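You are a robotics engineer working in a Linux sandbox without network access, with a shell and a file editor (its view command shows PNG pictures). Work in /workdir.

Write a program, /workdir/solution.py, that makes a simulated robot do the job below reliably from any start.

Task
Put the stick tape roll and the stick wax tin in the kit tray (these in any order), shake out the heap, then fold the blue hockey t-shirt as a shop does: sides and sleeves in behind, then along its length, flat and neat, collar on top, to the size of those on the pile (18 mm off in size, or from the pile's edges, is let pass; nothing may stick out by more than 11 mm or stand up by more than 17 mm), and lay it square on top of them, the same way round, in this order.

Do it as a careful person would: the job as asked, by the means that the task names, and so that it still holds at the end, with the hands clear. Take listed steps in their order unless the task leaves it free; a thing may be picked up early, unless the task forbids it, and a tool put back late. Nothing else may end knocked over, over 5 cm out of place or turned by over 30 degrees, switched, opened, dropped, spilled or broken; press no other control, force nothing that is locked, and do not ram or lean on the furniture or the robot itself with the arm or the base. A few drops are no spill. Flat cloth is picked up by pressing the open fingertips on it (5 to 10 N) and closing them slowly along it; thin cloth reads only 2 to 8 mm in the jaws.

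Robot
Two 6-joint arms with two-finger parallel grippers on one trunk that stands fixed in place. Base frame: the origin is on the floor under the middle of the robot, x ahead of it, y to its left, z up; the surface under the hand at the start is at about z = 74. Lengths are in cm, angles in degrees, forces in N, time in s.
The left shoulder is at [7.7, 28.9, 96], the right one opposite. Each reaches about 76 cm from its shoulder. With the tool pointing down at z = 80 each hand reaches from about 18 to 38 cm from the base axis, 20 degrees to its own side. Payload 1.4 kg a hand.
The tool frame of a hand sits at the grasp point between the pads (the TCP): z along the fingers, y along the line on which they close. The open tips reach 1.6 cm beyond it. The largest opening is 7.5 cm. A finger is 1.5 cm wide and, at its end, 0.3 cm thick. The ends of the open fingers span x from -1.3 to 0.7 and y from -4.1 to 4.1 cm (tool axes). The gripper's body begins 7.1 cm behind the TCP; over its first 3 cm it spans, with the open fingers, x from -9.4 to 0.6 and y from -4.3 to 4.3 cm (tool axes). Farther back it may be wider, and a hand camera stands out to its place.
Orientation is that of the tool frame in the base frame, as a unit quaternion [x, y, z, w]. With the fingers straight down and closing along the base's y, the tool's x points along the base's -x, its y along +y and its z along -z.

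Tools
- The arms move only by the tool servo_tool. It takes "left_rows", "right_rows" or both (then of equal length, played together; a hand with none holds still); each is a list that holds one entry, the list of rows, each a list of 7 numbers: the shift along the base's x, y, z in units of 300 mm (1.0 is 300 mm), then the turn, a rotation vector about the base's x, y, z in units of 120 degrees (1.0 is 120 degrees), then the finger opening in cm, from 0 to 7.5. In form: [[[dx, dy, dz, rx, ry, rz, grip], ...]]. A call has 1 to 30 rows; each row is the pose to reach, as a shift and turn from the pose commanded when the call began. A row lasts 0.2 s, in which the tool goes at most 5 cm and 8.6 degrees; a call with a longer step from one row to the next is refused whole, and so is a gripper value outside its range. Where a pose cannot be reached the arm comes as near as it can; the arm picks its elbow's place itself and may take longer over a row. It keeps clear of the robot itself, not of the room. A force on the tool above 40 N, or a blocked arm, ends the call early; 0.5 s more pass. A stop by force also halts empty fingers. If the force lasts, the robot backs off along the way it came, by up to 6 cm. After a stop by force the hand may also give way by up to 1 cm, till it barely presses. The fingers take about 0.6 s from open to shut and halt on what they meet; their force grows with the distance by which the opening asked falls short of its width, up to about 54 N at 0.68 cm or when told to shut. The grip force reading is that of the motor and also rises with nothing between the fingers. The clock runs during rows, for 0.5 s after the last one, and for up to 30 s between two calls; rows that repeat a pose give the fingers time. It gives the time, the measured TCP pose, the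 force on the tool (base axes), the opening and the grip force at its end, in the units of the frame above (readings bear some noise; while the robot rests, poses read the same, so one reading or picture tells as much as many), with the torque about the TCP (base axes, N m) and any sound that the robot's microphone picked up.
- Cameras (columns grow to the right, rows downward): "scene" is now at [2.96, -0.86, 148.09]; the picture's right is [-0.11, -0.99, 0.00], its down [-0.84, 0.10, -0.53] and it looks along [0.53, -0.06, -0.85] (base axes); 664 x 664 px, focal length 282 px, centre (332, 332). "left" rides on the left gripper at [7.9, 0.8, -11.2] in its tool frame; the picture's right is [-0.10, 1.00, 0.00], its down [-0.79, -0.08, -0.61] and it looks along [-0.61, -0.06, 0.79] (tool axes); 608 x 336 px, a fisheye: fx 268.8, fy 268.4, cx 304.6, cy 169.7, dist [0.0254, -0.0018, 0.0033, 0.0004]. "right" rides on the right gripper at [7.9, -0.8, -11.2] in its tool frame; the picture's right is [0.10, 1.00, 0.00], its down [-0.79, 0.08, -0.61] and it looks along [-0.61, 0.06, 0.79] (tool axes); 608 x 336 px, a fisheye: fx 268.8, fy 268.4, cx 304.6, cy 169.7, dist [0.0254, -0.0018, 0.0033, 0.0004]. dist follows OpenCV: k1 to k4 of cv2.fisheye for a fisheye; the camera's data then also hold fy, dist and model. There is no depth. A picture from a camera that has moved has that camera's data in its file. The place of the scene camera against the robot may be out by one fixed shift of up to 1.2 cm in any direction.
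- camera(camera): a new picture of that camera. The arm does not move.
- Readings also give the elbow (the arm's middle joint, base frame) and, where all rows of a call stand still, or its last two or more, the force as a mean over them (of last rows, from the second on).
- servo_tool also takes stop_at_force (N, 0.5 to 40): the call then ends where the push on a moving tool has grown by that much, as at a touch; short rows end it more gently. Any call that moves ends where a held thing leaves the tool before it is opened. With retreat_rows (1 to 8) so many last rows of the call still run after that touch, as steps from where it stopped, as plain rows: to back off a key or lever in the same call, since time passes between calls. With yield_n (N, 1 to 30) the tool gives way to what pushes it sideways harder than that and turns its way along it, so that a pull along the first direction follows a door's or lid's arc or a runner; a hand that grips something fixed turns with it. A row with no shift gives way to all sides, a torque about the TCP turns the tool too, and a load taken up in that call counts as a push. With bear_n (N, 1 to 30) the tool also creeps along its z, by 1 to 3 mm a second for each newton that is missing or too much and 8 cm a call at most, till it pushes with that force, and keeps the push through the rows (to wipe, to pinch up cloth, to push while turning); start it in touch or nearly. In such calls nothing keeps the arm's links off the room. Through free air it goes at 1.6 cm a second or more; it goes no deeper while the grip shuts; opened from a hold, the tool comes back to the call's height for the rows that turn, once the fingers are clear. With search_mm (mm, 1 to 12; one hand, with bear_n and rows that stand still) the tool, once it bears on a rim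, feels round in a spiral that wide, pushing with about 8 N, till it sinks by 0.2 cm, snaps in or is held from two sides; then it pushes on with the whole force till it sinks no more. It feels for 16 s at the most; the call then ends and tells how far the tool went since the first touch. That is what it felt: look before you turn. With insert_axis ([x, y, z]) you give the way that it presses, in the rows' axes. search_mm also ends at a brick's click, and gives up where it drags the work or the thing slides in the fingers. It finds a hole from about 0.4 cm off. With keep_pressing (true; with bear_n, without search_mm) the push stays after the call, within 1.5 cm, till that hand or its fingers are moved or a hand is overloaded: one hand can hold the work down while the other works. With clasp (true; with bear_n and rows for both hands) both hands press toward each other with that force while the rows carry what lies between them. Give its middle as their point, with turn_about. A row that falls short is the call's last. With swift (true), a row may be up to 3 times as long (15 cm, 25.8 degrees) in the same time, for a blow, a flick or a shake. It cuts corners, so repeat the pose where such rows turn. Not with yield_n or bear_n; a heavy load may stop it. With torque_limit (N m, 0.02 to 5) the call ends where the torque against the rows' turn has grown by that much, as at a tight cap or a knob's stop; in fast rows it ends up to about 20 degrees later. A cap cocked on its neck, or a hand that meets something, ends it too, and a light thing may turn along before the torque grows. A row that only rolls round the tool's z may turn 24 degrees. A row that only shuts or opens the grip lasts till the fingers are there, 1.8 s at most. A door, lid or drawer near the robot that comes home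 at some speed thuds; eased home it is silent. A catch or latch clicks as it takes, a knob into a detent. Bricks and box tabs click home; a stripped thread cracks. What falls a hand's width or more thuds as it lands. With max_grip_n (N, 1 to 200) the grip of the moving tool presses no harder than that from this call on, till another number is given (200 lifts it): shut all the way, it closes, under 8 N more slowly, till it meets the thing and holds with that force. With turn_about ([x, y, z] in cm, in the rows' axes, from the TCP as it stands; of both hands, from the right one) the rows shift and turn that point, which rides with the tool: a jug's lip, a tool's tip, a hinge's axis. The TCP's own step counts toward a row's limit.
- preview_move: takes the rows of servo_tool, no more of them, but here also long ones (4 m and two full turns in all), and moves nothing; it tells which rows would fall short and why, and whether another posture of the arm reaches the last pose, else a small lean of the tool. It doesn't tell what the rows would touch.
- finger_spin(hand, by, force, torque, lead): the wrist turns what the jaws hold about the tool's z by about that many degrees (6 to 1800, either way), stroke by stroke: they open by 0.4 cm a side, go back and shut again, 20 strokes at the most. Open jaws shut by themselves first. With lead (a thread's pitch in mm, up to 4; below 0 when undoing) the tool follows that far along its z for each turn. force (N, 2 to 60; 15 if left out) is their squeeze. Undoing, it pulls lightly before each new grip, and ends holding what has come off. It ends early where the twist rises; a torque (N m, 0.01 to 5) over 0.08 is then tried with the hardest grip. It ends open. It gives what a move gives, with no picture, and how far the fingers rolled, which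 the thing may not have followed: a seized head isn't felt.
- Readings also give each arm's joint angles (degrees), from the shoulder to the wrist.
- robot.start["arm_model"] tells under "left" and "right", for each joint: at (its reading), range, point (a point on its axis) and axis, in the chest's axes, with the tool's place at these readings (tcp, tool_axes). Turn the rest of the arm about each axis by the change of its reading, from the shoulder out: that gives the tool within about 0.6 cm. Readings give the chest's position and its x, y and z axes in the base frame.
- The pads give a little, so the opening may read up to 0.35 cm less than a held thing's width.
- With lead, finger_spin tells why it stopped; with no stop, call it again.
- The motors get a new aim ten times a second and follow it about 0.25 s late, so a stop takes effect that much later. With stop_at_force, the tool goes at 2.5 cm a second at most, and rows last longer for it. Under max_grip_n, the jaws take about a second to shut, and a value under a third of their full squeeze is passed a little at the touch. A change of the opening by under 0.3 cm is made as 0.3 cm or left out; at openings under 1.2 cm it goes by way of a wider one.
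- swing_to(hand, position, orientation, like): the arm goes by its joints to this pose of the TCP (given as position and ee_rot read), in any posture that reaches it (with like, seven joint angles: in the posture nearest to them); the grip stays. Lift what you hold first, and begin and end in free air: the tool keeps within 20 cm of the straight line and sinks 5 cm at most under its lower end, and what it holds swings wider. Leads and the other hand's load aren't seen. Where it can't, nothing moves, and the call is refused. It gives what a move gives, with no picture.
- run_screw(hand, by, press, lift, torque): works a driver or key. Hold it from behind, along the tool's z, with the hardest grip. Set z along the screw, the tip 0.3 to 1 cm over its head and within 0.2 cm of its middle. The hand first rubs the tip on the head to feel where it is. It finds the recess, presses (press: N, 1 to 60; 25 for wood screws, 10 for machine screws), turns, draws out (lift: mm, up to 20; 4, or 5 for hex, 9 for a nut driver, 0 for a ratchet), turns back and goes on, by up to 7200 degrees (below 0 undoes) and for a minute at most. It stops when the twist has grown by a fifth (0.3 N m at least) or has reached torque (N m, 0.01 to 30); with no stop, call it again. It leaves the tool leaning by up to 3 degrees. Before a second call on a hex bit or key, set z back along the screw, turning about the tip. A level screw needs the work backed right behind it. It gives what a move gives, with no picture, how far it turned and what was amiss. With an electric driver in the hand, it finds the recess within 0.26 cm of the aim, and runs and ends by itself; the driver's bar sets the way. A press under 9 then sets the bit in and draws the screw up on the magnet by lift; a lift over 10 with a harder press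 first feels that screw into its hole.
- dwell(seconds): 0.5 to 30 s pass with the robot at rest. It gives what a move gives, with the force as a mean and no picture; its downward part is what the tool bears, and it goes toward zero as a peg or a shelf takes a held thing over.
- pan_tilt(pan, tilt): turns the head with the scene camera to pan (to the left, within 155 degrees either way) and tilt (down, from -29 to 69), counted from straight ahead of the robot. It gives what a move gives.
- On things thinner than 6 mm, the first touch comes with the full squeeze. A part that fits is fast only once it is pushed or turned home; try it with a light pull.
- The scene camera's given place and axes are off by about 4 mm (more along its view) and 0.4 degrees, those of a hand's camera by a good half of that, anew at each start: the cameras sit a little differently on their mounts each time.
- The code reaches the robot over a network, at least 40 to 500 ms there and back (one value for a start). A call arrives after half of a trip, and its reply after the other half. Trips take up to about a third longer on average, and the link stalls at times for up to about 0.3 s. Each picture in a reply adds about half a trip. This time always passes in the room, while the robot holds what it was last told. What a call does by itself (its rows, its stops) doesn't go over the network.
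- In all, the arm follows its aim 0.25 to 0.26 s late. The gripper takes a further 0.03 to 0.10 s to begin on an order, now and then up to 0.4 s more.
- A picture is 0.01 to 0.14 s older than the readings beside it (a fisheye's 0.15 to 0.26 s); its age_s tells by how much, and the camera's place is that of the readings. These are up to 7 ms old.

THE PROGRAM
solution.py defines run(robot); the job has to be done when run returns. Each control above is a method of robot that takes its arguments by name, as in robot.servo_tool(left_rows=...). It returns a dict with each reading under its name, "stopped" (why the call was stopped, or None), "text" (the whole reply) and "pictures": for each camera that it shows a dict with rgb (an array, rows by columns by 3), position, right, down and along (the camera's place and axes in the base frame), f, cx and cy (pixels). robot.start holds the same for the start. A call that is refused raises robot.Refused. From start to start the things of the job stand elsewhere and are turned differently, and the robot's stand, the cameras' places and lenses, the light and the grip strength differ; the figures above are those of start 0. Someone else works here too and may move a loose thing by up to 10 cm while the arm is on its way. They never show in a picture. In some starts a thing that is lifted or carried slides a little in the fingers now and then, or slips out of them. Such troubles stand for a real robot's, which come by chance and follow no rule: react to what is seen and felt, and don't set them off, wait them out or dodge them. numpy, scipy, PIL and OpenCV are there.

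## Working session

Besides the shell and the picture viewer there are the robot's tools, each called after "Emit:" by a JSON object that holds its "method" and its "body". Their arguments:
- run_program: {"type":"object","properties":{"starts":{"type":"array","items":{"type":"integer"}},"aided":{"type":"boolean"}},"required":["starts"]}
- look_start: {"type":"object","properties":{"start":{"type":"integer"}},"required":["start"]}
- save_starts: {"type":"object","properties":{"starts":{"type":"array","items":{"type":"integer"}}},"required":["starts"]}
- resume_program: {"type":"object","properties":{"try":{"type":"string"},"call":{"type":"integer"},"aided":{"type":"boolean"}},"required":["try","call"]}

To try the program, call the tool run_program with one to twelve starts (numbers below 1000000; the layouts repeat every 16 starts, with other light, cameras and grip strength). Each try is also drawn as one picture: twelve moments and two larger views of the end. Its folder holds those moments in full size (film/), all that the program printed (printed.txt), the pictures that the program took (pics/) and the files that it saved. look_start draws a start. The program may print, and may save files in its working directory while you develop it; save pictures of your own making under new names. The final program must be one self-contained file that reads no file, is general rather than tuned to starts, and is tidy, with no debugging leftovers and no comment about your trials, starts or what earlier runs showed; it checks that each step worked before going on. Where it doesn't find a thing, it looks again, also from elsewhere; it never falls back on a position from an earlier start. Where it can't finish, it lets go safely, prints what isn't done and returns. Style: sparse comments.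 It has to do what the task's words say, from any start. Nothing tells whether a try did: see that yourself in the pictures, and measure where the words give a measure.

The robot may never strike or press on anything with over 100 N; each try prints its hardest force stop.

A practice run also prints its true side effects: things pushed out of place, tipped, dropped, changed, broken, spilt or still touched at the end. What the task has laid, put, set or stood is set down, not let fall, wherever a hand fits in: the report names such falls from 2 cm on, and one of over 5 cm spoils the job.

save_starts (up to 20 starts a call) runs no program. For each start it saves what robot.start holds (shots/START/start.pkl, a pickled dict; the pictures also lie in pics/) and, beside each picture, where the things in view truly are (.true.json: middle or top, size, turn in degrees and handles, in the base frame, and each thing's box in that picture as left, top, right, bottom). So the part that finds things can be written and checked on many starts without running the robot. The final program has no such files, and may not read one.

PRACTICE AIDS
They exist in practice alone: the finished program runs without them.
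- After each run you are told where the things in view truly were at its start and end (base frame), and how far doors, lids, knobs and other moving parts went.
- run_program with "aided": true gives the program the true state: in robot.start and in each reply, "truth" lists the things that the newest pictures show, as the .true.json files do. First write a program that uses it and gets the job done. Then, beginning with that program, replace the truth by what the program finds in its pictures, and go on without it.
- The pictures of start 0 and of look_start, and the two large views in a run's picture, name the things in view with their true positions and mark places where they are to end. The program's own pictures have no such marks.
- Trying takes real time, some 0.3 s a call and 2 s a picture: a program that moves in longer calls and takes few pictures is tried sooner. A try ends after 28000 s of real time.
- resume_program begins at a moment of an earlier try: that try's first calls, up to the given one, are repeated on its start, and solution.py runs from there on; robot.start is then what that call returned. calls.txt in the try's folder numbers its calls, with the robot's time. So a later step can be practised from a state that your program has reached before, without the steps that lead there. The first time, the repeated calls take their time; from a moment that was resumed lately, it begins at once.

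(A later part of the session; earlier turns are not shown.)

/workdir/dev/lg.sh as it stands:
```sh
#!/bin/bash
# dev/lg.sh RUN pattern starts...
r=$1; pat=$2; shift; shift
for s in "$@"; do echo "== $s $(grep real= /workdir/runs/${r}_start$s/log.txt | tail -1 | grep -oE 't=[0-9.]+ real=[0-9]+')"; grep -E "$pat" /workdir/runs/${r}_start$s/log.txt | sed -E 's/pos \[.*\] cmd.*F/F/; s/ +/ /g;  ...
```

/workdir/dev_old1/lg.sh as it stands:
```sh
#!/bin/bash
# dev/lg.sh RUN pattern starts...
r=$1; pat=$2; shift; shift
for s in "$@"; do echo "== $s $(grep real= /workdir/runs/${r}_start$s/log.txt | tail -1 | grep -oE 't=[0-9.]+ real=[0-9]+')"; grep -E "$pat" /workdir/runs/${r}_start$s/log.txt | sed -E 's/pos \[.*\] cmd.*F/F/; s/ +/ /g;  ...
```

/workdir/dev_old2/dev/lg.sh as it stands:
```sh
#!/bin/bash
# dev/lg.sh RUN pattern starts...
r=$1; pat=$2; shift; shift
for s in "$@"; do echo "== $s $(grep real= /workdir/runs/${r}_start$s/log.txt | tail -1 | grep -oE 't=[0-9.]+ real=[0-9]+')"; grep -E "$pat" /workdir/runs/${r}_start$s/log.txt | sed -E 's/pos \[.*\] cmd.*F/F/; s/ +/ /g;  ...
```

View /workdir/runs/021_start6/film.png

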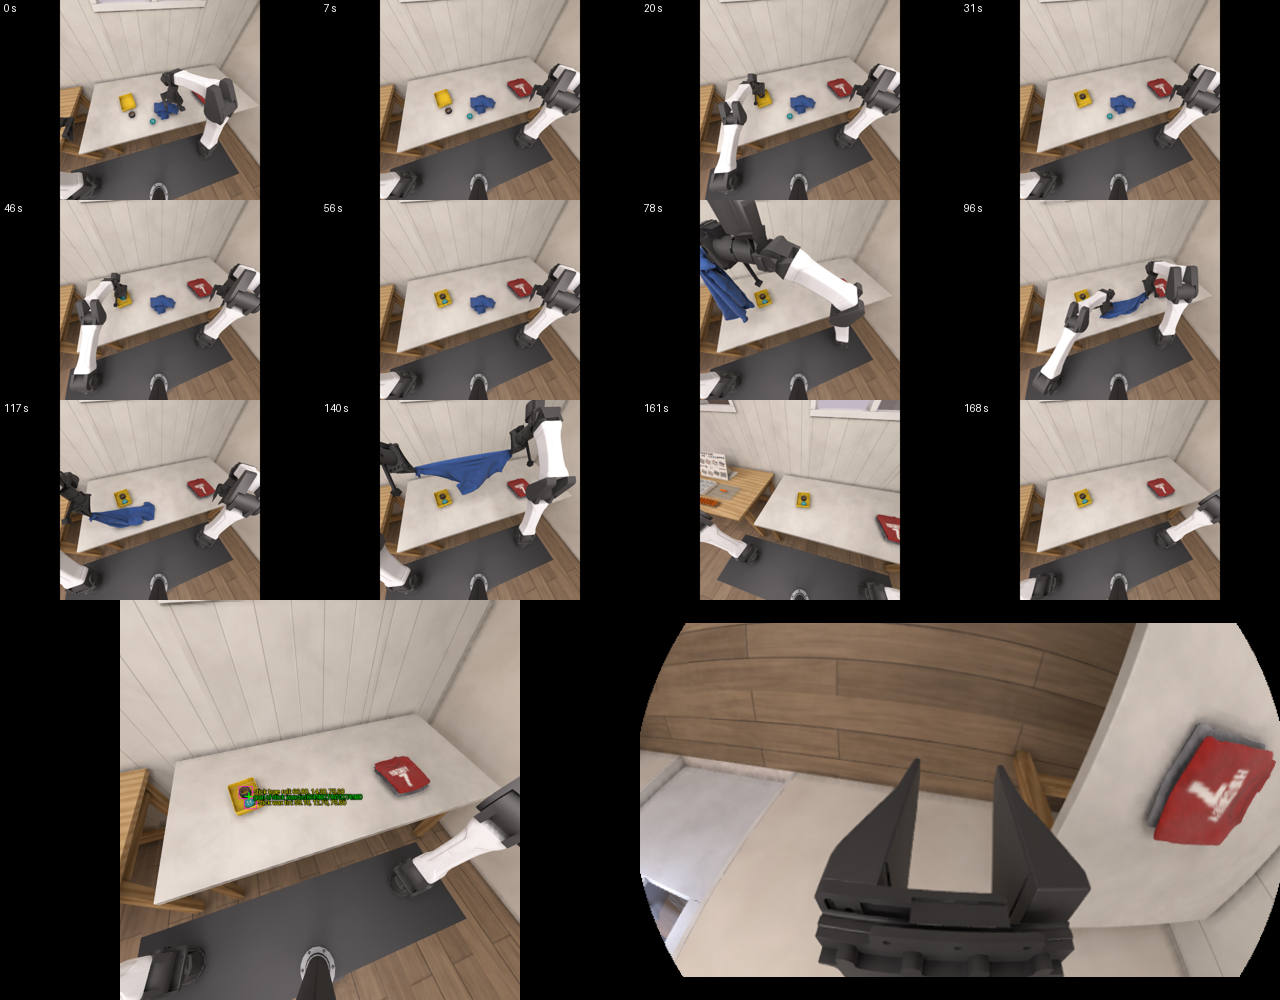

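```bash
cd /workdir; W=200 dev/lg.sh 021 '!|Error|TROUBLE|MISS|closed|place|FIT|MARK|DONE|File|SIDE|sides|tail|VETO|ADDED|LAID|TAUT|PTS|flap' 8 10 7 | cut -c1-170
```

```text
== 8 t=325.5 real=3571
TROUBLE no arm reaches both the tape roll and the tray
TROUBLE no arm reaches both the tape roll and the tray
TROUBLE no arm reaches both the tape roll and the tray
TROUBLE no arm reaches both the tape roll and the tray
TROUBLE no arm reaches both the tape roll and the tray
TROUBLE no arm reaches both the tape roll and the tray
TROUBLE no arm reaches both the tape roll and the tray
 PTS look t=36 hR(47.3,-24.1,74.1) hL(45.8,-16.8,74.1) sL(51.1,-7.0,74.1) sR(54.0,-20.2,74.1) nk(54.4,-9.5,74.3) top 83.4
FIT 0 [ 22.5 -17.5] 2.0 13.87
MARK shake_out 56
 PTS sides t=36 hR(47.3,-24.1,74.1) hL(45.8,-16.8,74.1) sL(51.1,-7.0,74.1) sR(54.0,-20.2,74.1) nk(54.4,-9.5,74.3) top 83.4
 sides
closed t=64.9 real=296 right tip [49.2 -7.7 74.6] cmd [49.2 -7.7 74.6] F [-1.9, -1.3, 5.9] w 0.75 gf 18.6 
 PTS streak t=77 hR(41.0,-1.4,74.2) hL(46.4,-6.6,75.2) sL(39.4,-38.3,88.6) sR(45.4,-24.5,74.3) nk(38.7,-39.2,86.7) top 90.9
 tail left [40.5 -0.8] [40.5 -0.8 30. -3.2 46.2 -6. ]
closed t=88.9 real=1079 left tip [39.8 -4.1 74.5] cmd [39.9 -4.1 74.5] F [1.1, -3.1, 6.6] w 0.34 gf 56.3 
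 PTS streak t=106 hR(38.6,30.0,74.2) hL(38.8,31.3,91.1) sL(49.9,0.7,74.8) sR(33.2,-2.5,74.1) nk(35.7,-0.3,74.8) top 98.6
 tail right [33.8 -4.2] [33.8 -4.2 43.8 -2.8 32. -1.8]
closed t=121.1 real=1872 right tip [34.3 -2.2 74.5] cmd [34.2 -2.2 74.5] F [0.2, 0.9, 7.5] w 0.82 gf 10.0 
 ! stopped in row 5 (left hand): the force on the tool changed by as much as was asked; the commanded pose now lies on the row's line, as far along as the tool got []
 PTS taut t=130 hR(51.2,1.0,97.9) hL(50.7,7.7,115.7) sL(57.1,-25.8,108.5) sR(49.5,-31.3,115.7) nk(51.9,-31.5,118.9) top 122.8
TAUT 41.32 stopped in row 5 (left hand): the force on the tool changed by as much as was asked; the commanded pose now lies on the row's line, as far along as the tool go
 PTS sides t=142 hR(42.2,14.1,78.5) hL(27.4,21.1,74.9) sL(36.8,-13.5,76.8) sR(28.2,-15.9,67.6) nk(26.8,-16.8,71.0) top 79.9
 sides (1.33, array([ 34.8, -20.8]), array([44.2, 15.8])) (1.48, array([44.2, 15.8]), array([ 34.8, -20.8])) (2.08, array([24.6, 21.8]), array([ 22. , -15.8]))
 ADDED [24.6 21.8] [ 38.2 -12. ]
SIDE [24.6 21.8] [ 38.2 -12. ] kept True
closed t=160.1 real=2482 right tip [ 36.4 -12.6 74.7] cmd [ 36.5 -12.6 74.7] F [-0.1, -0.6, 7.0] w 0.27 gf 10.5 
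place [39.2 5. ] -90.0 1.7
 PTS taut t=172 hR(47.9,4.5,99.7) hL(45.7,3.4,119.2) sL(44.2,-36.7,131.4) sR(43.9,-17.4,81.8) nk(42.7,-35.0,103.5) top 131.8
TAUT 42.22 None 0.27 0.27
 PTS laid t=178 hR(46.1,9.2,75.0) hL(30.3,0.5,76.2) sL(25.2,-37.5,92.7) sR(64.4,-22.4,74.8) nk(41.3,-38.9,74.2) top 94.5
LAID [31.6 9.9] -79.0 misfit 0.45 print 51.0 low [np.float64(5.70), np.float64(18.62)]
 PTS look t=186 hR(46.3,10.1,75.0) hL(26.8,1.6,59.3) sL(26.1,-34.8,58.7) sR(63.7,-22.6,74.8) nk(40.3,-38.6,74.2) top 76.3
FIT 0 [32.6 7.9] -73.25 3.01
MARK shake_out 109
 PTS sides t=186 hR(46.3,10.1,75.0) hL(26.8,1.6,59.3) sL(26.1,-34.8,58.7) sR(63.7,-22.6,74.8) nk(40.3,-38.6,74.2) top 76.3
 sides (0.2, array([46. , 10.8]), array([ 64.8, -21.5])) (0.95, array([ 64.8, -21.5]), array([46. , 10.8])) (2.47, array([ 22. , -27.5]), array([27. , 6.2]))
 VETO (0.95, array([ 64.8, -21.5]), array([46. , 10.8]))
SIDE [46. 10.8] [ 64.8 -21.5] kept False
closed t=196.6 real=2753 left tip [45.4 8.1 74.2] cmd [45.4 8.1 74.2] F [1.7, -2.4, 8.3] w 0.24 gf 54.5 
closed t=207.5 real=2839 right tip [ 64.3 -22.1 74.7] cmd [ 64.2 -22.1 74.7] F [-3.9, -1.3, 6.9] w 0.24 gf 52.7 
place [39.2 5. ] -90.0 1.7
 PTS taut t=218 hR(43.8,4.5,122.3) hL(43.2,3.8,91.1) sL(42.9,-22.5,81.5) sR(45.1,-36.3,129.5) nk(43.7,-33.0,102.7) top 130.4
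TAUT 39.9 None 0.2 0.24
 PTS laid t=224 hR(24.9,2.9,79.8) hL(54.9,0.7,74.6) sL(59.5,-25.7,74.1) sR(25.1,-35.0,91.1) nk(37.9,-39.5,74.2) top 93.9
LAID [33.7 9.2] -87.0 misfit 0.73 print 0.0 low [np.float64(5.70), np.float64(18.62)]
 PTS taut t=234 hR(43.8,4.4,122.5) hL(45.3,3.8,91.2) sL(44.5,-22.7,81.1) sR(45.2,-36.5,128.5) nk(41.7,-33.9,102.6) top 130.0
TAUT 39.87 None 0.2 0.2
 PTS laid t=240 hR(25.0,2.8,80.2) hL(55.0,1.2,75.1) sL(60.8,-29.2,74.1) sR(23.5,-35.5,91.3) nk(38.0,-40.1,74.2) top 93.7
LAID [38. 8.] -92.25 misfit 0.44 print 0.25 low [np.float64(5.70), np.float64(18.62)]
 PTS held t=244 hR(32.6,6.1,76.9) hL(56.8,1.4,75.0) sL(60.0,-29.4,74.1) sR(37.0,-32.0,76.3) nk(36.8,-40.1,74.2) top 78.4
 flap left held 1.7 15.4 flap 3.7 wide 1.1 hem 0.35
 flap right held 37.7 24.0 flap 11.3 wide 1.4 hem 0.35
 flap left held 1.7 15.4 flap 4.7 wide 0.1 hem 2.0
 flap right held 37.7 24.0 flap 13.9 wide -1.2 hem 2.0
 PTS look t=254 hR(37.6,3.7,74.7) hL(56.9,1.4,75.0) sL(60.0,-29.4,74.1) sR(38.3,-33.6,74.5) nk(36.9,-40.2,74.2) top 77.2
FIT 1 [43.9 7.6] -78.25 1.81 [8.95, 7.95]
FIT -1 [39.7 8.4] -97.75 1.22 [9.10, 7.55]
FIT 0 [44.9 6.3] -92.5 4.29
MARK shake_out 147
 PTS sides t=254 hR(37.6,3.7,74.7) hL(56.9,1.4,75.0) sL(60.0,-29.4,74.1) sR(38.3,-33.6,74.5) nk(36.9,-40.2,74.2) top 77.2
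 sides (3.05, array([ 31. , -39.5]), array([ 56.8, -22.2])) (3.15, array([ 27., -37.]), array([ 56.8, -22.2])) (3.16, array([ 56.8, -22.2]), array([ 31. , -39.5]))
 ADDED [57. 1.8] [ 62.2 -28. ]
SIDE [57. 1.8] [ 62.2 -28. ] kept False
closed t=266.3 real=3189 left tip [57. -1.1 74.5] cmd [56.9 -1.1 74.4] F [2.1, -0.9, 8.8] w 0.24 gf 47.4 
closed t=278.6 real=3320 right tip [ 61.6 -29.1 74.6] cmd [ 61.6 -29.1 74.6] F [-5.9, 0.2, 7.3] w 0.24 gf 56.3 
place [39.2 5. ] -90.0 1.7
 PTS taut t=289 hR(44.4,1.1,90.1) hL(43.6,4.2,122.7) sL(45.9,-36.1,131.0) sR(41.6,-22.3,82.3) nk(48.0,-33.6,104.1) top 131.7
TAUT 40.18 None 0.24 0.24
 PTS laid t=295 hR(52.8,1.8,74.2) hL(25.0,2.1,79.5) sL(26.8,-35.3,92.6) sR(58.2,-25.2,74.1) nk(37.4,-37.2,74.2) top 94.9
LAID [33.2 12.3] -88.75 misfit 0.57 print 19.69 low [np.float64(5.70), np.float64(18.62)]
 PTS look t=304 hR(53.8,2.6,74.2) hL(26.4,4.0,65.9) sL(26.5,-30.5,55.6) sR(57.8,-25.1,74.1) nk(36.8,-37.4,74.2) top 77.4
FIT 0 [39.1 8.4] -90.0 4.35
MARK shake_out 170
 PTS sides t=304 hR(53.8,2.6,74.2) hL(26.4,4.0,65.9) sL(26.5,-30.5,55.6) sR(57.8,-25.1,74.1) nk(36.8,-37.4,74.2) top 77.4
 sides (3.0, array([ 27.8, -37. ]), array([24.5, 4. ])) (3.03, array([24.5, 4. ]), array([ 27.8, -37. ])) (3.09, array([ 59.8, -23.8]), array([ 20.5, -19.2]))
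 ADDED [53.5 3.2] [ 58.5 -26.5]
SIDE [53.5 3.2] [ 58.5 -26.5] kept False
closed t=315.4 real=3507 left tip [52.8 0.6 74.4] cmd [52.7 0.6 74.4] F [-0.3, 0.7, 7.9] w 0.2 gf 55.7 
closed t=325.5 real=3571 right tip [ 58.5 -26.1 74.5] cmd [ 58.4 -26.1 74.5] F [-3.6, -0.7, 5.8] w 0.37 gf 56.3 
place [39.2 5. ] -90.0 1.7
 PTS taut t=336 hR(43.5,4.1,123.3) hL(45.0,-0.9,91.6) sL(41.5,-23.5,83.1) sR(44.5,-34.3,130.7) nk(46.1,-37.8,105.6) top 131.8
TAUT 39.98 None 0.2 0.31
 PTS laid t=342 hR(25.2,2.6,80.6) hL(53.4,0.6,74.2) sL(60.3,-29.4,74.1) sR(25.0,-33.3,93.0) nk(37.1,-41.3,74.2) top 95.0
LAID [37.1 7.6] -92.0 misfit 0.45 print 0.81 low [np.float64(5.70), np.float64(18.62)]
 PTS held t=346 hR(31.9,5.6,77.4) hL(54.1,0.6,74.2) sL(60.0,-29.8,74.1) sR(38.5,-30.1,77.1) nk(35.9,-41.0,74.2) top 79.8
 flap left held 1.7 15.4 flap 3.4 wide 1.4 hem -0.75
 flap right held 37.7 24.0 flap 11.8 wide 0.9 hem -0.75
 flap left held 1.7 15.4 flap 5.9 wide -1.1 hem 2.0
 flap right held 37.7 24.0 flap 12.7 wide -0.0 hem 2.0
 PTS look t=356 hR(35.0,3.2,74.5) hL(54.2,0.6,74.2) sL(60.1,-29.7,74.1) sR(40.7,-32.6,74.8) nk(36.9,-42.1,74.2) top 77.7
FIT 1 [44.5 6.2] -82.0 1.84 [8.95, 9.10]
FIT -1 [37.5 7.1] -94.0 1.27 [8.90, 7.30]
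FIT 0 [42.7 5. ] -90.0 4.55
MARK shake_out 201
DONE False
== 10 t=362.2 real=3762
 PTS look t=68 hR(49.8,-18.4,74.2) hL(41.5,-17.7,74.5) sL(38.6,-12.7,74.1) sR(51.4,-25.4,74.1) nk(32.4,-23.6,74.9) top 82.8
FIT 0 [45.9 2.9] -96.25 13.91
MARK shake_out 52
 PTS sides t=68 hR(49.8,-18.4,74.2) hL(41.5,-17.7,74.5) sL(38.6,-12.7,74.1) sR(51.4,-25.4,74.1) nk(32.4,-23.6,74.9) top 82.8
 sides
closed t=80.0 real=263 right tip [ 33. -21.6 74.4] cmd [ 33. -21.6 74.4] F [-0.6, -1.1, 9.3] w 0.84 gf 53.4 
 PTS streak t=92 hR(45.2,-34.8,75.2) hL(44.9,-49.9,74.3) sL(41.3,-60.7,90.0) sR(36.3,-51.3,77.2) nk(34.9,-64.0,88.1) top 92.6
 tail left None [ 45. -35.5 51.8 -87.5 47.5 -40. ]
TROUBLE no corner has come out
 PTS look t=112 hR(45.6,-34.9,75.2) hL(42.2,-48.4,74.4) sL(41.2,-68.4,85.2) sR(37.7,-49.3,77.7) nk(34.1,-64.1,79.9) top 85.6
FIT 0 [ 14.6 -50.8] -12.75 9.52
MARK shake_out 71
 PTS sides t=112 hR(45.6,-34.9,75.2) hL(42.2,-48.4,74.4) sL(41.2,-68.4,85.2) sR(37.7,-49.3,77.7) nk(34.1,-64.1,79.9) top 85.6
 sides (2.15, array([ 32. , -39.5]), array([ 40., -80.])) (2.29, array([ 32. , -39.5]), array([ 46.2, -79.8])) (2.31, array([ 47.2, -74.5]), array([ 45.2, -35.5]))
closed t=129.3 real=1780 right tip [ 44.4 -38.9 74.2] cmd [ 44.4 -38.9 74.2] F [-0.1, 0.4, 8.0] w 0.5 gf 6.8 
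 PTS streak t=142 hR(38.5,-67.6,90.0) hL(47.1,-44.0,75.5) sL(26.4,-17.2,74.2) sR(29.4,-34.6,75.0) nk(33.9,-23.8,78.1) top 90.1
 tail left [ 25.5 -17.2] [ 25.5 -17.2 22.2 -26.5 47.2 -45. ]
closed t=155.0 real=2153 left tip [ 28. -18.5 73.8] cmd [ 28. -18.5 73.8] F [-1.4, 2.4, 6.6] w 0.34 gf 55.9 
 PTS streak t=175 hR(26.1,-4.8,74.2) hL(43.8,3.8,80.5) sL(34.8,28.7,98.1) sR(38.6,-2.7,74.1) nk(40.4,19.3,75.1) top 98.7
 tail right [28. -6.5] [44.5 -6.2 28. -6.5 25.8 -4.2]
closed t=187.0 real=2514 right tip [29.1 -3.2 74.5] cmd [29.1 -3.3 74.5] F [0.5, -0.6, 8.0] w 0.53 gf 34.1 
 ! stopped in row 11 (right hand): the force on the tool changed by as much as was asked; the commanded pose now lies on the row's line, as far along as the tool got []
 PTS taut t=199 hR(49.1,-38.4,114.7) hL(54.6,-19.6,106.5) sL(48.1,14.3,121.3) sR(52.0,-22.6,88.5) nk(50.7,2.6,100.3) top 122.9
TAUT 53.15 stopped in row 11 (right hand): the force on the tool changed by as much as was asked; the commanded pose now lies on the row's line, as far along as the tool 
 PTS sides t=210 hR(21.9,-47.9,72.1) hL(40.1,-26.9,75.6) sL(23.7,5.2,78.7) sR(56.2,-32.5,74.3) nk(45.9,-6.0,75.3) top 79.2
 sides (0.87, array([ 21.2, -46.2]), array([ 55.8, -33.5])) (1.5, array([ 55.8, -33.5]), array([ 21.2, -46.2])) (3.07, array([24. , -0.2]), array([ 46. , -35.8]))
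 PTS look t=216 hR(21.9,-47.9,72.1) hL(40.1,-26.9,75.6) sL(23.5,6.0,75.3) sR(56.2,-32.5,74.3) nk(45.9,-6.2,75.6) top 78.4
FIT 0 [ 8.8 -35.2] 35.5 3.71
MARK shake_out 113
 PTS sides t=216 hR(21.9,-47.9,72.1) hL(40.1,-26.9,75.6) sL(23.5,6.0,75.3) sR(56.2,-32.5,74.3) nk(45.9,-6.2,75.6) top 78.4
 sides (0.86, array([ 21.2, -46.2]), array([ 55.8, -33.5])) (1.5, array([ 55.8, -33.5]), array([ 21.2, -46.2])) (3.06, array([23.2, -0.8]), array([ 46. , -35.8]))
closed t=225.7 real=2807 right tip [ 54.7 -31.8 74.1] cmd [ 54.7 -31.7 74.1] F [-0.6, -0.5, 7.8] w 0.31 gf 56.0 
 PTS streak t=237 hR(30.2,-27.9,75.3) hL(41.4,-18.8,75.3) sL(33.4,-16.0,74.8) sR(36.7,-58.0,97.3) nk(35.6,-39.7,78.5) top 97.8
 tail left [ 33.2 -15.2] [ 33.2 -15.2 24. -19. 41.8 -19.5]
closed t=249.7 real=2971 left tip [ 33.9 -16.5 73.8] cmd [ 33.8 -16.4 73.8] F [1.5, -1.3, 9.6] w 0.34 gf 56.2 
 ! stopped in row 10 (right hand): the force on the tool changed by as much as was asked; the commanded pose now lies on the row's line, as far along as the tool got []
 PTS taut t=262 hR(48.7,-26.8,84.2) hL(49.2,6.4,87.7) sL(48.4,14.7,121.0) sR(51.2,-38.0,120.4) nk(52.4,-11.4,112.8) top 122.1
TAUT 53.32 stopped in row 10 (right hand): the force on the tool changed by as much as was asked; the commanded pose now lies on the row's line, as far along as the tool 
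 PTS sides t=272 hR(54.5,-39.8,74.2) hL(56.1,-5.6,75.3) sL(24.5,4.9,79.2) sR(21.0,-45.4,72.0) nk(31.8,-19.4,74.7) top 79.7
 sides (0.8, array([ 54. , -39.8]), array([ 20.2, -43.5])) (1.36, array([57. , -6.8]), array([25.8, 3.8])) (1.49, array([ 20.2, -43.5]), array([ 54. , -39.8]))
 ADDED [57. -6.8] [24.9 5.9]
 PTS look t=279 hR(54.3,-39.8,74.2) hL(56.1,-5.6,75.2) sL(24.0,5.9,75.3) sR(21.0,-45.1,71.6) nk(31.7,-19.2,74.6) top 76.8
FIT 0 [ 60.1 -22.6] 174.5 3.65
MARK shake_out 142
 PTS sides t=279 hR(54.3,-39.8,74.2) hL(56.1,-5.6,75.2) sL(24.0,5.9,75.3) sR(21.0,-45.1,71.6) nk(31.7,-19.2,74.6) top 76.8
 sides (0.82, array([57. , -6.8]), array([23.2, 6.2])) (1.07, array([ 54.5, -39. ]), array([ 20.2, -43. ])) (1.28, array([23.2, 6.2]), array([57. , -6.8]))
closed t=291.1 real=3217 right tip [25.6 5.7 74.5] cmd [25.4 5.7 74.5] F [0.9, 2.9, 10.5] w 0.37 gf 55.9 
 PTS streak t=303 hR(38.7,-19.2,74.2) hL(37.1,-30.0,76.8) sL(35.9,-57.4,96.5) sR(27.1,-27.1,74.1) nk(34.2,-44.9,77.7) top 98.9
 tail left [ 38.5 -19. ] [ 38.5 -19. 27.8 -24. 41. -26.2]
closed t=324.1 real=3459 left tip [ 39.5 -20.8 73.6] cmd [ 39.4 -20.7 73.5] F [-1.5, 2.1, 8.9] w 0.31 gf 27.6 
 PTS taut t=337 hR(49.8,18.0,120.0) hL(46.6,-8.7,104.1) sL(51.0,-41.7,118.3) sR(46.5,-0.6,91.1) nk(48.4,-27.1,100.2) top 121.5
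TAUT 60.67 None 0.28 0.37
 PTS sides t=348 hR(24.1,4.8,78.1) hL(34.9,-21.8,74.2) sL(21.7,-50.4,69.8) sR(49.0,-14.0,74.1) nk(36.9,-39.8,74.2) top 79.2
 sides (2.42, array([24.6, 5.8]), array([ 48.8, -13.5])) (3.06, array([ 20.5, -48.5]), array([ 39.2, -11. ])) (3.07, array([ 33. , -44.5]), array([ 39.2, -11. ]))
 ADDED [24.2 4.8] [ 48.8 -13.5]
SIDE [24.2 4.8] [ 48.8 -13.5] kept True
closed t=362.2 real=3762 right tip [ 47.3 -14.2 74.1] cmd [ 47.2 -14.2 74.1] F [-1.8, -0.8, 6.9] w 0.25 gf 21.4 
place [36. -7.8] -90.0 38.32
 PTS taut t=373 hR(42.5,-6.8,125.5) hL(42.4,-8.5,94.1) sL(42.7,-34.7,82.7) sR(44.4,-46.3,132.4) nk(45.4,-46.7,105.5) top 132.9
TAUT 40.43 None 0.28 0.22
 ! None [('left hand ', 'row 7 (row 7: the arm is stretched; short by 1.7 cm and 2.0 degrees)')]
 PTS laid t=380 hR(24.2,-9.4,85.6) hL(45.8,-9.2,74.8) sL(60.0,-37.1,74.3) sR(25.8,-46.7,96.0) nk(35.1,-48.8,74.2) top 97.8
LAID [ 47.2 -10. ] -134.0 misfit 1.43 print 0.75 low [np.float64(11.83), np.float64(22.06)]
 PTS taut t=390 hR(41.7,-6.6,124.5) hL(40.5,-8.5,93.2) sL(43.3,-34.1,82.2) sR(44.3,-46.6,131.6) nk(43.1,-46.9,104.9) top 132.3
TAUT 40.96 None 0.25 0.22
 ! None [('left hand ', 'row 7 (row 7: the arm is stretched; short by 0.9 cm and 1.0 degrees)')]
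 PTS laid t=396 hR(24.4,-8.9,85.0) hL(45.6,-9.6,74.3) sL(60.4,-39.0,74.3) sR(26.0,-47.9,96.4) nk(35.4,-50.5,74.3) top 98.3
LAID [ 47. -13.9] -134.0 misfit 1.60 print 0.75 low [np.float64(11.83), np.float64(22.06)]
 PTS look t=405 hR(19.0,-11.0,65.5) hL(45.7,-9.6,74.2) sL(60.1,-39.0,74.3) sR(19.3,-42.5,60.8) nk(35.4,-50.7,74.3) top 77.7
FIT 0 [32.9 -7. ] -82.25 4.00
MARK shake_out 190
DONE False
== 7 t=373.7 real=4032
TROUBLE the tape roll is not where it was
 PTS look t=64 hR(24.7,-30.6,74.2) hL(26.5,5.8,74.2) sL(65.5,13.1,74.3) sR(62.8,-41.7,74.3) nk(73.9,-14.7,74.2) top 74.7
FIT 0 [ 26.8 -11.5] -2.5 0.21
MARK shake_out 58
 PTS sides t=64 hR(24.7,-30.6,74.2) hL(26.5,5.8,74.2) sL(65.5,13.1,74.3) sR(62.8,-41.7,74.3) nk(73.9,-14.7,74.2) top 74.7
 sides (0.21, array([27.8, 6.5]), array([66. , 14.5])) (0.43, array([ 26.8, -29.8]), array([ 63., -41.])) (1.04, array([66. , 14.5]), array([27.8, 6.5]))
 VETO (1.03, array([66. , 14.5]), array([27.8, 6.5]))
SIDE [ 26.8 -29.8] [ 63. -41.] kept False
closed t=77.4 real=184 left tip [ 26.5 -31.1 75.6] cmd [ 26.5 -31.1 75.5] F [0.0, -0.9, 9.5] w 0.27 gf 56.4 
closed t=86.7 real=329 right tip [ 61.6 -40.4 74.5] cmd [ 61.6 -40.4 74.5] F [-4.6, 2.0, 6.7] w 0.18 gf 57.1 
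place [37. 13.5] -90.0 3.28
 PTS taut t=97 hR(44.4,10.0,122.3) hL(42.1,11.2,89.4) sL(47.0,-14.0,81.9) sR(44.3,-26.9,130.2) nk(44.7,-22.7,104.2) top 131.3
TAUT 40.06 None 0.24 0.18
 PTS laid t=101 hR(24.9,8.6,83.6) hL(48.7,13.8,74.2) sL(61.7,-14.8,74.6) sR(24.8,-26.6,94.8) nk(36.6,-26.5,74.2) top 96.9
LAID [29.2 19.1] -82.0 misfit 0.94 print 0.0 low [np.float64(10.26), np.float64(21.04)]
 PTS taut t=110 hR(44.7,10.2,122.4) hL(44.0,10.8,89.7) sL(47.9,-14.9,82.3) sR(44.6,-26.7,130.9) nk(44.6,-23.5,104.7) top 131.9
TAUT 40.38 None 0.21 0.18
 PTS laid t=114 hR(25.1,8.5,83.4) hL(49.5,12.7,74.2) sL(54.0,-16.7,74.1) sR(25.4,-26.6,95.3) nk(36.8,-24.6,74.2) top 97.2
LAID [28.2 18.6] -81.5 misfit 1.14 print 0.0 low [np.float64(10.26), np.float64(21.04)]
 PTS look t=123 hR(25.3,7.7,76.8) hL(49.5,12.7,74.2) sL(53.9,-16.6,74.1) sR(21.1,-21.3,61.9) nk(37.1,-24.8,74.2) top 77.7
FIT 0 [36.6 17.6] -86.0 4.52
MARK shake_out 88
 PTS sides t=123 hR(25.3,7.7,76.8) hL(49.5,12.7,74.2) sL(53.9,-16.6,74.1) sR(21.1,-21.3,61.9) nk(37.1,-24.8,74.2) top 77.7
 sides (2.98, array([ 59. , -16.2]), array([ 24.2, -25. ])) (3.0, array([ 24.2, -25. ]), array([ 59. , -16.2])) (3.07, array([22.5, 11. ]), array([ 24.2, -25. ]))
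closed t=138.2 real=1486 right tip [ 54.7 -15.1 74.5] cmd [ 54.7 -15.2 74.5] F [-1.2, 1.2, 6.2] w 0.81 gf 24.6 
 PTS streak t=150 hR(38.5,6.5,75.2) hL(46.3,-10.1,74.2) sL(34.5,-37.3,89.3) sR(35.6,-6.0,74.1) nk(33.9,-27.7,75.4) top 91.2
 tail left [38. 7.8] [38. 7.8 42.2 6. 30.5 4. ]
closed t=162.5 real=1925 left tip [37.3 3.6 74.4] cmd [37.2 3.6 74.4] F [-1.5, 1.8, 7.5] w 0.33 gf 57.0 
 PTS streak t=179 hR(32.4,28.9,97.6) hL(42.7,15.2,79.4) sL(32.2,-6.3,74.8) sR(37.1,6.2,75.6) nk(44.5,-1.9,75.1) top 98.8
 tail right [32. -5.2] [32. -5.2 45.8 -0.5 47.5 4.5]
closed t=193.2 real=2386 right tip [33. -4.5 74.3] cmd [32.9 -4.6 74.3] F [1.1, 0.1, 6.9] w 0.33 gf 57.1 
 ! stopped in row 11 (left hand): the force on the tool changed by as much as was asked; the commanded pose now lies on the row's line, as far along as the tool got []
 PTS taut t=204 hR(47.1,14.5,117.5) hL(48.7,-4.8,105.9) sL(48.9,-38.1,117.2) sR(50.2,-0.1,91.6) nk(52.8,-25.6,101.5) top 122.2
TAUT 52.07 stopped in row 11 (left hand): the force on the tool changed by as much as was asked; the commanded pose now lies on the row's line, as far along as the tool g
 PTS sides t=214 hR(22.4,22.6,79.3) hL(34.9,4.4,74.1) sL(21.6,-26.1,69.7) sR(53.7,9.1,74.1) nk(43.0,-16.8,74.2) top 80.5
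 sides (0.8, array([25.5, 25.8]), array([54.5, 11. ])) (1.07, array([24.5, 21.9]), array([54.5, 11. ])) (1.57, array([54.5, 11. ]), array([25.5, 25.8]))
SIDE [25.5 25.8] [54.5 11. ] kept True
closed t=225.0 real=2817 right tip [52.8 10. 74.7] cmd [52.7 10.1 74.6] F [-4.6, -3.1, 6.9] w 0.18 gf 57.6 
place [37. 13.5] -90.0 3.28
 PTS taut t=236 hR(44.5,14.3,122.5) hL(43.4,11.9,99.6) sL(40.6,-14.0,83.1) sR(44.2,-27.7,130.1) nk(44.4,-22.6,103.8) top 131.4
TAUT 40.57 None 0.27 0.18
 PTS laid t=240 hR(25.3,12.7,84.6) hL(38.6,13.8,74.2) sL(43.0,-15.9,74.6) sR(24.7,-28.1,94.1) nk(34.9,-27.8,74.2) top 96.2
LAID [28.4 18.4] -88.0 misfit 1.21 print 0.0 low [np.float64(10.26), np.float64(21.04)]
 PTS taut t=250 hR(44.6,14.2,122.4) hL(44.0,13.4,99.7) sL(38.5,-13.2,83.5) sR(44.3,-27.9,130.4) nk(44.6,-22.9,104.1) top 131.6
TAUT 40.64 None 0.27 0.15
 PTS laid t=254 hR(25.3,12.9,84.8) hL(38.9,14.2,74.2) sL(58.0,-15.6,74.5) sR(24.7,-27.9,94.1) nk(34.6,-27.8,74.2) top 96.2
LAID [27.2 17.1] -80.5 misfit 0.82 print 0.31 low [np.float64(10.26), np.float64(21.04)]
 PTS look t=262 hR(20.9,8.0,61.4) hL(38.9,14.2,74.2) sL(57.9,-15.6,74.5) sR(19.7,-21.3,59.7) nk(34.4,-27.9,74.2) top 76.8
FIT 0 [32. 15.7] -77.5 4.28
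MARK shake_out 149
 PTS sides t=262 hR(20.9,8.0,61.4) hL(38.9,14.2,74.2) sL(57.9,-15.6,74.5) sR(19.7,-21.3,59.7) nk(34.4,-27.9,74.2) top 76.8
 sides (0.7, array([42.2, 15.8]), array([ 60., -13.])) (1.27, array([ 60., -13.]), array([42.2, 15.8])) (2.74, array([20. , 8.2]), array([ 23.5, -25.5]))
SIDE [42.2 15.8] [ 60. -13.] kept False
closed t=271.6 real=3126 left tip [40.9 12.4 74.3] cmd [40.8 12.4 74.3] F [-2.4, 1.3, 5.0] w 0.21 gf 57.0 
closed t=282.2 real=3202 right tip [ 57.3 -13.9 74.4] cmd [ 57.3 -13.9 74.4] F [1.4, 2.5, 10.4] w 0.24 gf 56.8 
place [37. 13.5] -90.0 3.28
 PTS taut t=292 hR(45.6,9.2,91.8) hL(45.0,12.0,120.2) sL(44.9,-28.8,131.8) sR(43.1,-12.5,83.5) nk(42.4,-26.2,104.8) top 132.8
TAUT 40.29 None 0.21 0.24
 PTS laid t=296 hR(46.6,12.9,75.5) hL(25.0,10.5,82.4) sL(26.2,-28.6,94.7) sR(52.3,-12.9,74.1) nk(34.1,-29.5,74.2) top 96.7
LAID [33.2 20.2] -91.5 misfit 0.77 print 21.25 low [np.float64(10.26), np.float64(21.04)]
 PTS look t=304 hR(47.8,13.2,75.5) hL(25.4,10.1,74.6) sL(22.7,-28.2,76.0) sR(52.3,-12.9,74.1) nk(34.2,-29.6,74.2) top 77.5
FIT 0 [35.5 16.4] -83.0 3.84
MARK shake_out 172
 PTS sides t=304 hR(47.8,13.2,75.5) hL(25.4,10.1,74.6) sL(22.7,-28.2,76.0) sR(52.3,-12.9,74.1) nk(34.2,-29.6,74.2) top 77.5
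 sides (2.88, array([ 21.2, -26.2]), array([23.2, 13.8])) (2.94, array([23.2, 13.8]), array([ 21.2, -26.2])) (2.96, array([ 58.5, -11. ]), array([ 29.8, -30.5]))
closed t=321.3 real=3454 right tip [46.2 10.9 74.8] cmd [46.2 10.8 74.8] F [-2.1, -2.8, 6.0] w 0.21 gf 56.8 
 PTS streak t=332 hR(36.6,-38.4,85.7) hL(40.8,-13.2,76.4) sL(32.9,8.4,78.1) sR(38.3,-6.2,76.8) nk(43.5,1.9,75.3) top 90.1
 tail left [36. 10.8] [36. 10.8 30. 10. 43. 5.8]
closed t=346.0 real=3678 left tip [32.2 7.2 74.5] cmd [32.2 7.2 74.5] F [-1.5, 0.9, 5.3] w 0.45 gf 57.2 
 PTS streak t=363 hR(39.1,-4.0,74.2) hL(40.5,10.9,74.1) sL(34.7,28.1,97.8) sR(38.7,3.2,74.1) nk(35.5,27.5,82.5) top 100.4
 tail right [45. -4.5] [45. -4.5 39. -4.5 47.8 -2. ]
closed t=373.7 real=4032 right tip [43.6 -3.3 74.3] cmd [43.6 -3.3 74.3] F [-0.1, 0.0, 7.7] w 0.33 gf 55.4 
 ! stopped in row 9 (right hand): the force on the tool changed by as much as was asked; the commanded pose now lies on the row's line, as far along as the tool got []
 PTS taut t=386 hR(51.9,-33.8,116.1) hL(54.2,-17.6,104.7) sL(48.6,12.6,119.6) sR(52.1,-20.4,96.6) nk(48.7,6.2,107.3) top 124.4
TAUT 49.59 stopped in row 9 (right hand): the force on the tool changed by as much as was asked; the commanded pose now lies on the row's line, as far along as the tool g
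 PTS sides t=396 hR(26.7,-23.1,75.3) hL(40.5,-10.0,75.0) sL(25.2,21.6,78.2) sR(45.7,-12.1,74.5) nk(36.1,15.0,74.4) top 81.0
 sides (1.38, array([25.4, 21.8]), array([ 22. , -15.8])) (1.95, array([ 22. , -15.8]), array([27.5, 23.5])) (2.07, array([27.5, 23.5]), array([ 22. , -15.8]))
 PTS look t=402 hR(26.7,-23.1,75.3) hL(40.5,-9.8,75.0) sL(25.8,23.0,76.7) sR(45.8,-11.9,74.5) nk(36.0,15.1,74.4) top 80.1
FIT 0 [-4.1 -3.8] 5.5 5.37
MARK shake_out 214
DONE False
```

```bash
cd /workdir; cat dev/show.py; cat dev/util.py; ls runs/021_start8/pics | grep scene.png | tr '\n' ' '; grep -nE 'camera' runs/021_start8/calls.txt | tail -60 | cut -c1-80 | tr '\n' ';'
```

```text
import sys
exec(open('/workdir/dev/all.py').read())
from util import *
import os
cols=int(sys.argv[1]); ims=[];labs=[]
box=eval(os.environ.get('BOX','(15,85,-65,15)')); res=float(os.environ.get('RES',0.25)); skip=int(os.environ.get('SKIP',1)); only=os.environ.get('ONLY','')
w=int((box[3]-box[2])/res)
for d in sys.argv[2:]:
    fs=[f for f in sorted(glob.glob(d+'/pics/*.png')) if '/000_' not in f and only in f.split('/')[-1]][skip:] if os.path.isdir(d) else [d]
    if 'PICK' in os.environ: fs=[fs[i] for i in eval(os.environ['PICK']) if -len(fs)<=i<len(fs)]
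    for f in fs:
        p=load(f)
        if 'scene' in f and 'RAW' in os.environ:
            x0,y0,x1,y1=eval(os.environ['RAW']); im=cv2.resize(p['rgb'][y0:y1,x0:x1],(w,w*(y1-y0)//(x1-x0)),interpolation=cv2.INTER_CUBIC)
        else:
            im=plan_view(p,z=float(os.environ.get('Z',74.3)),box=box,res=res) if 'scene' in f else cv2.resize(p['rgb'],(w,w*336//608),interpolation=cv2.INTER_AREA)
        ims.append(im); labs.append(f.split('start')[-1].split('/')[0]+' '+f.split('/')[-1][:-4])
    while os.path.isdir(d) and len(ims)%cols and 'FLOW' not in os.environ: ims.append(np.zeros((2,2,3),np.uint8)); labs.append('')
sheet(ims,cols,'/workdir/v/a.png',labs)
import json, glob, sys, numpy as np, cv2
from PIL import Image
def load(path):
    d=json.load(open(path.replace('.png','.json')))
    d={k:(np.array(v) if isinstance(v,list) else v) for k,v in d.items()}
    d['rgb']=np.array(Image.open(path).convert('RGB'))
    return d
def sheet(ims, cols, path, labels=None, scale=1):
    h=max(i.shape[0] for i in ims); w=max(i.shape[1] for i in ims)
    rows=(len(ims)+cols-1)//cols
    W=np.zeros((rows*h,cols*w,3),np.uint8)
    for k,i in enumerate(ims):
        i=np.ascontiguousarray(i).copy()
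        if i.ndim==2: i=np.dstack([i]*3)
        if labels: cv2.putText(i,str(labels[k]),(4,16),0,0.55,(255,0,255),2)
        W[k//cols*h:k//cols*h+i.shape[0],k%cols*w:k%cols*w+i.shape[1]]=i
    if scale!=1: W=cv2.resize(W,None,fx=scale,fy=scale,interpolation=cv2.INTER_AREA if scale<1 else cv2.INTER_CUBIC)
    Image.fromarray(W).save(path)
000_scene.png 003_scene.png 005_scene.png 006_scene.png 007_scene.png 008_scene.png 009_scene.png 010_scene.png 011_scene.png 012_scene.png 013_scene.png 025_scene.png 033_scene.png 034_scene.png 035_scene.png 036_scene.png 037_scene.png 038_scene.png 039_scene.png 040_scene.png 041_scene.png 042_scene.png 043_scene.png 044_scene.png 045_scene.png 046_scene.png 047_scene.png 048_scene.png 049_scene.png 050_scene.png 051_scene.png 052_scene.png 053_scene.png 054_scene.png 055_scene.png 056_scene.png 057_scene.png 058_scene.png 059_scene.png 060_scene.png 061_scene.png 073_scene.png 090_scene.png 102_scene.png 109_scene.png 120_scene.png 123_scene.png 127_scene.png 128_scene.png 145_scene.png 148_scene.png 152_scene.png 155_scene.png 158_scene.png 167_scene.png 168_scene.png 185_scene.png 188_scene.png 192_scene.png 193_scene.png 209_scene.png 212_scene.png 215_scene.png 224_scene.png 39:39 40.7 s camera;40:40 41.0 s camera;41:41 41.5 s camera;42:42 42.0 s camera;43:43 42.4 s camera;44:44 42.9 s camera;45:45 43.3 s camera;46:46 43.7 s camera;47:47 44.2 s camera;48:48 44.6 s camera;49:49 45.1 s camera;50:50 45.6 s camera;51:51 46.0 s camera;52:52 46.5 s camera;53:53 46.9 s camera;54:54 47.4 s camera;55:55 47.8 s camera;56:56 48.2 s camera;57:57 48.6 s camera;59:59 53.5 s camera;66:66 76.9 s camera;68:68 82.5 s camera;78:78 106.0 s camera;80:80 110.7 s camera;87:87 130.6 s camera;93:93 142.1 s camera;95:95 145.7 s camera;102:102 171.8 s camera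;105:105 178.3 s camera;109:109 186.3 s camera;110:110 186.8 s camera;112:112 191.4 s camera;118:118 202.2 s camera;125:125 217.9 s camera;128:128 224.2 s camera;132:132 234.1 s camera;135:135 240.4 s camera;138:138 244.5 s camera;139:139 244.8 s camera;140:140 245.1 s camera;142:142 246.8 s camera;143:143 247.1 s camera;147:147 254.4 s camera;148:148 254.9 s camera;150:150 260.1 s camera;156:156 271.3 s camera;163:163 289.3 s camera;166:166 295.7 s camera;170:170 304.0 s camera;171:171 304.4 s camera;173:173 310.2 s camera;179:179 320.1 s camera;186:186 336.1 s camera;189:189 342.4 s camera;192:192 346.3 s camera;193:193 346.7 s camera;194:194 347.0 s camera;196:196 348.7 s camera;197:197 349.0 s camera;201:201 356.3 s camera;
```

```bash
cd /workdir; P=runs/021_start8/pics; FLOW=1 SKIP=0 RES=0.3 BOX="(10,85,-60,35)" python3 dev/show.py 4 $(for n in 073 090 109 123 127 148 155 158 167 188 192 212 215 224; do echo $P/${n}_scene.png; done)
```

```text
(no output)
```

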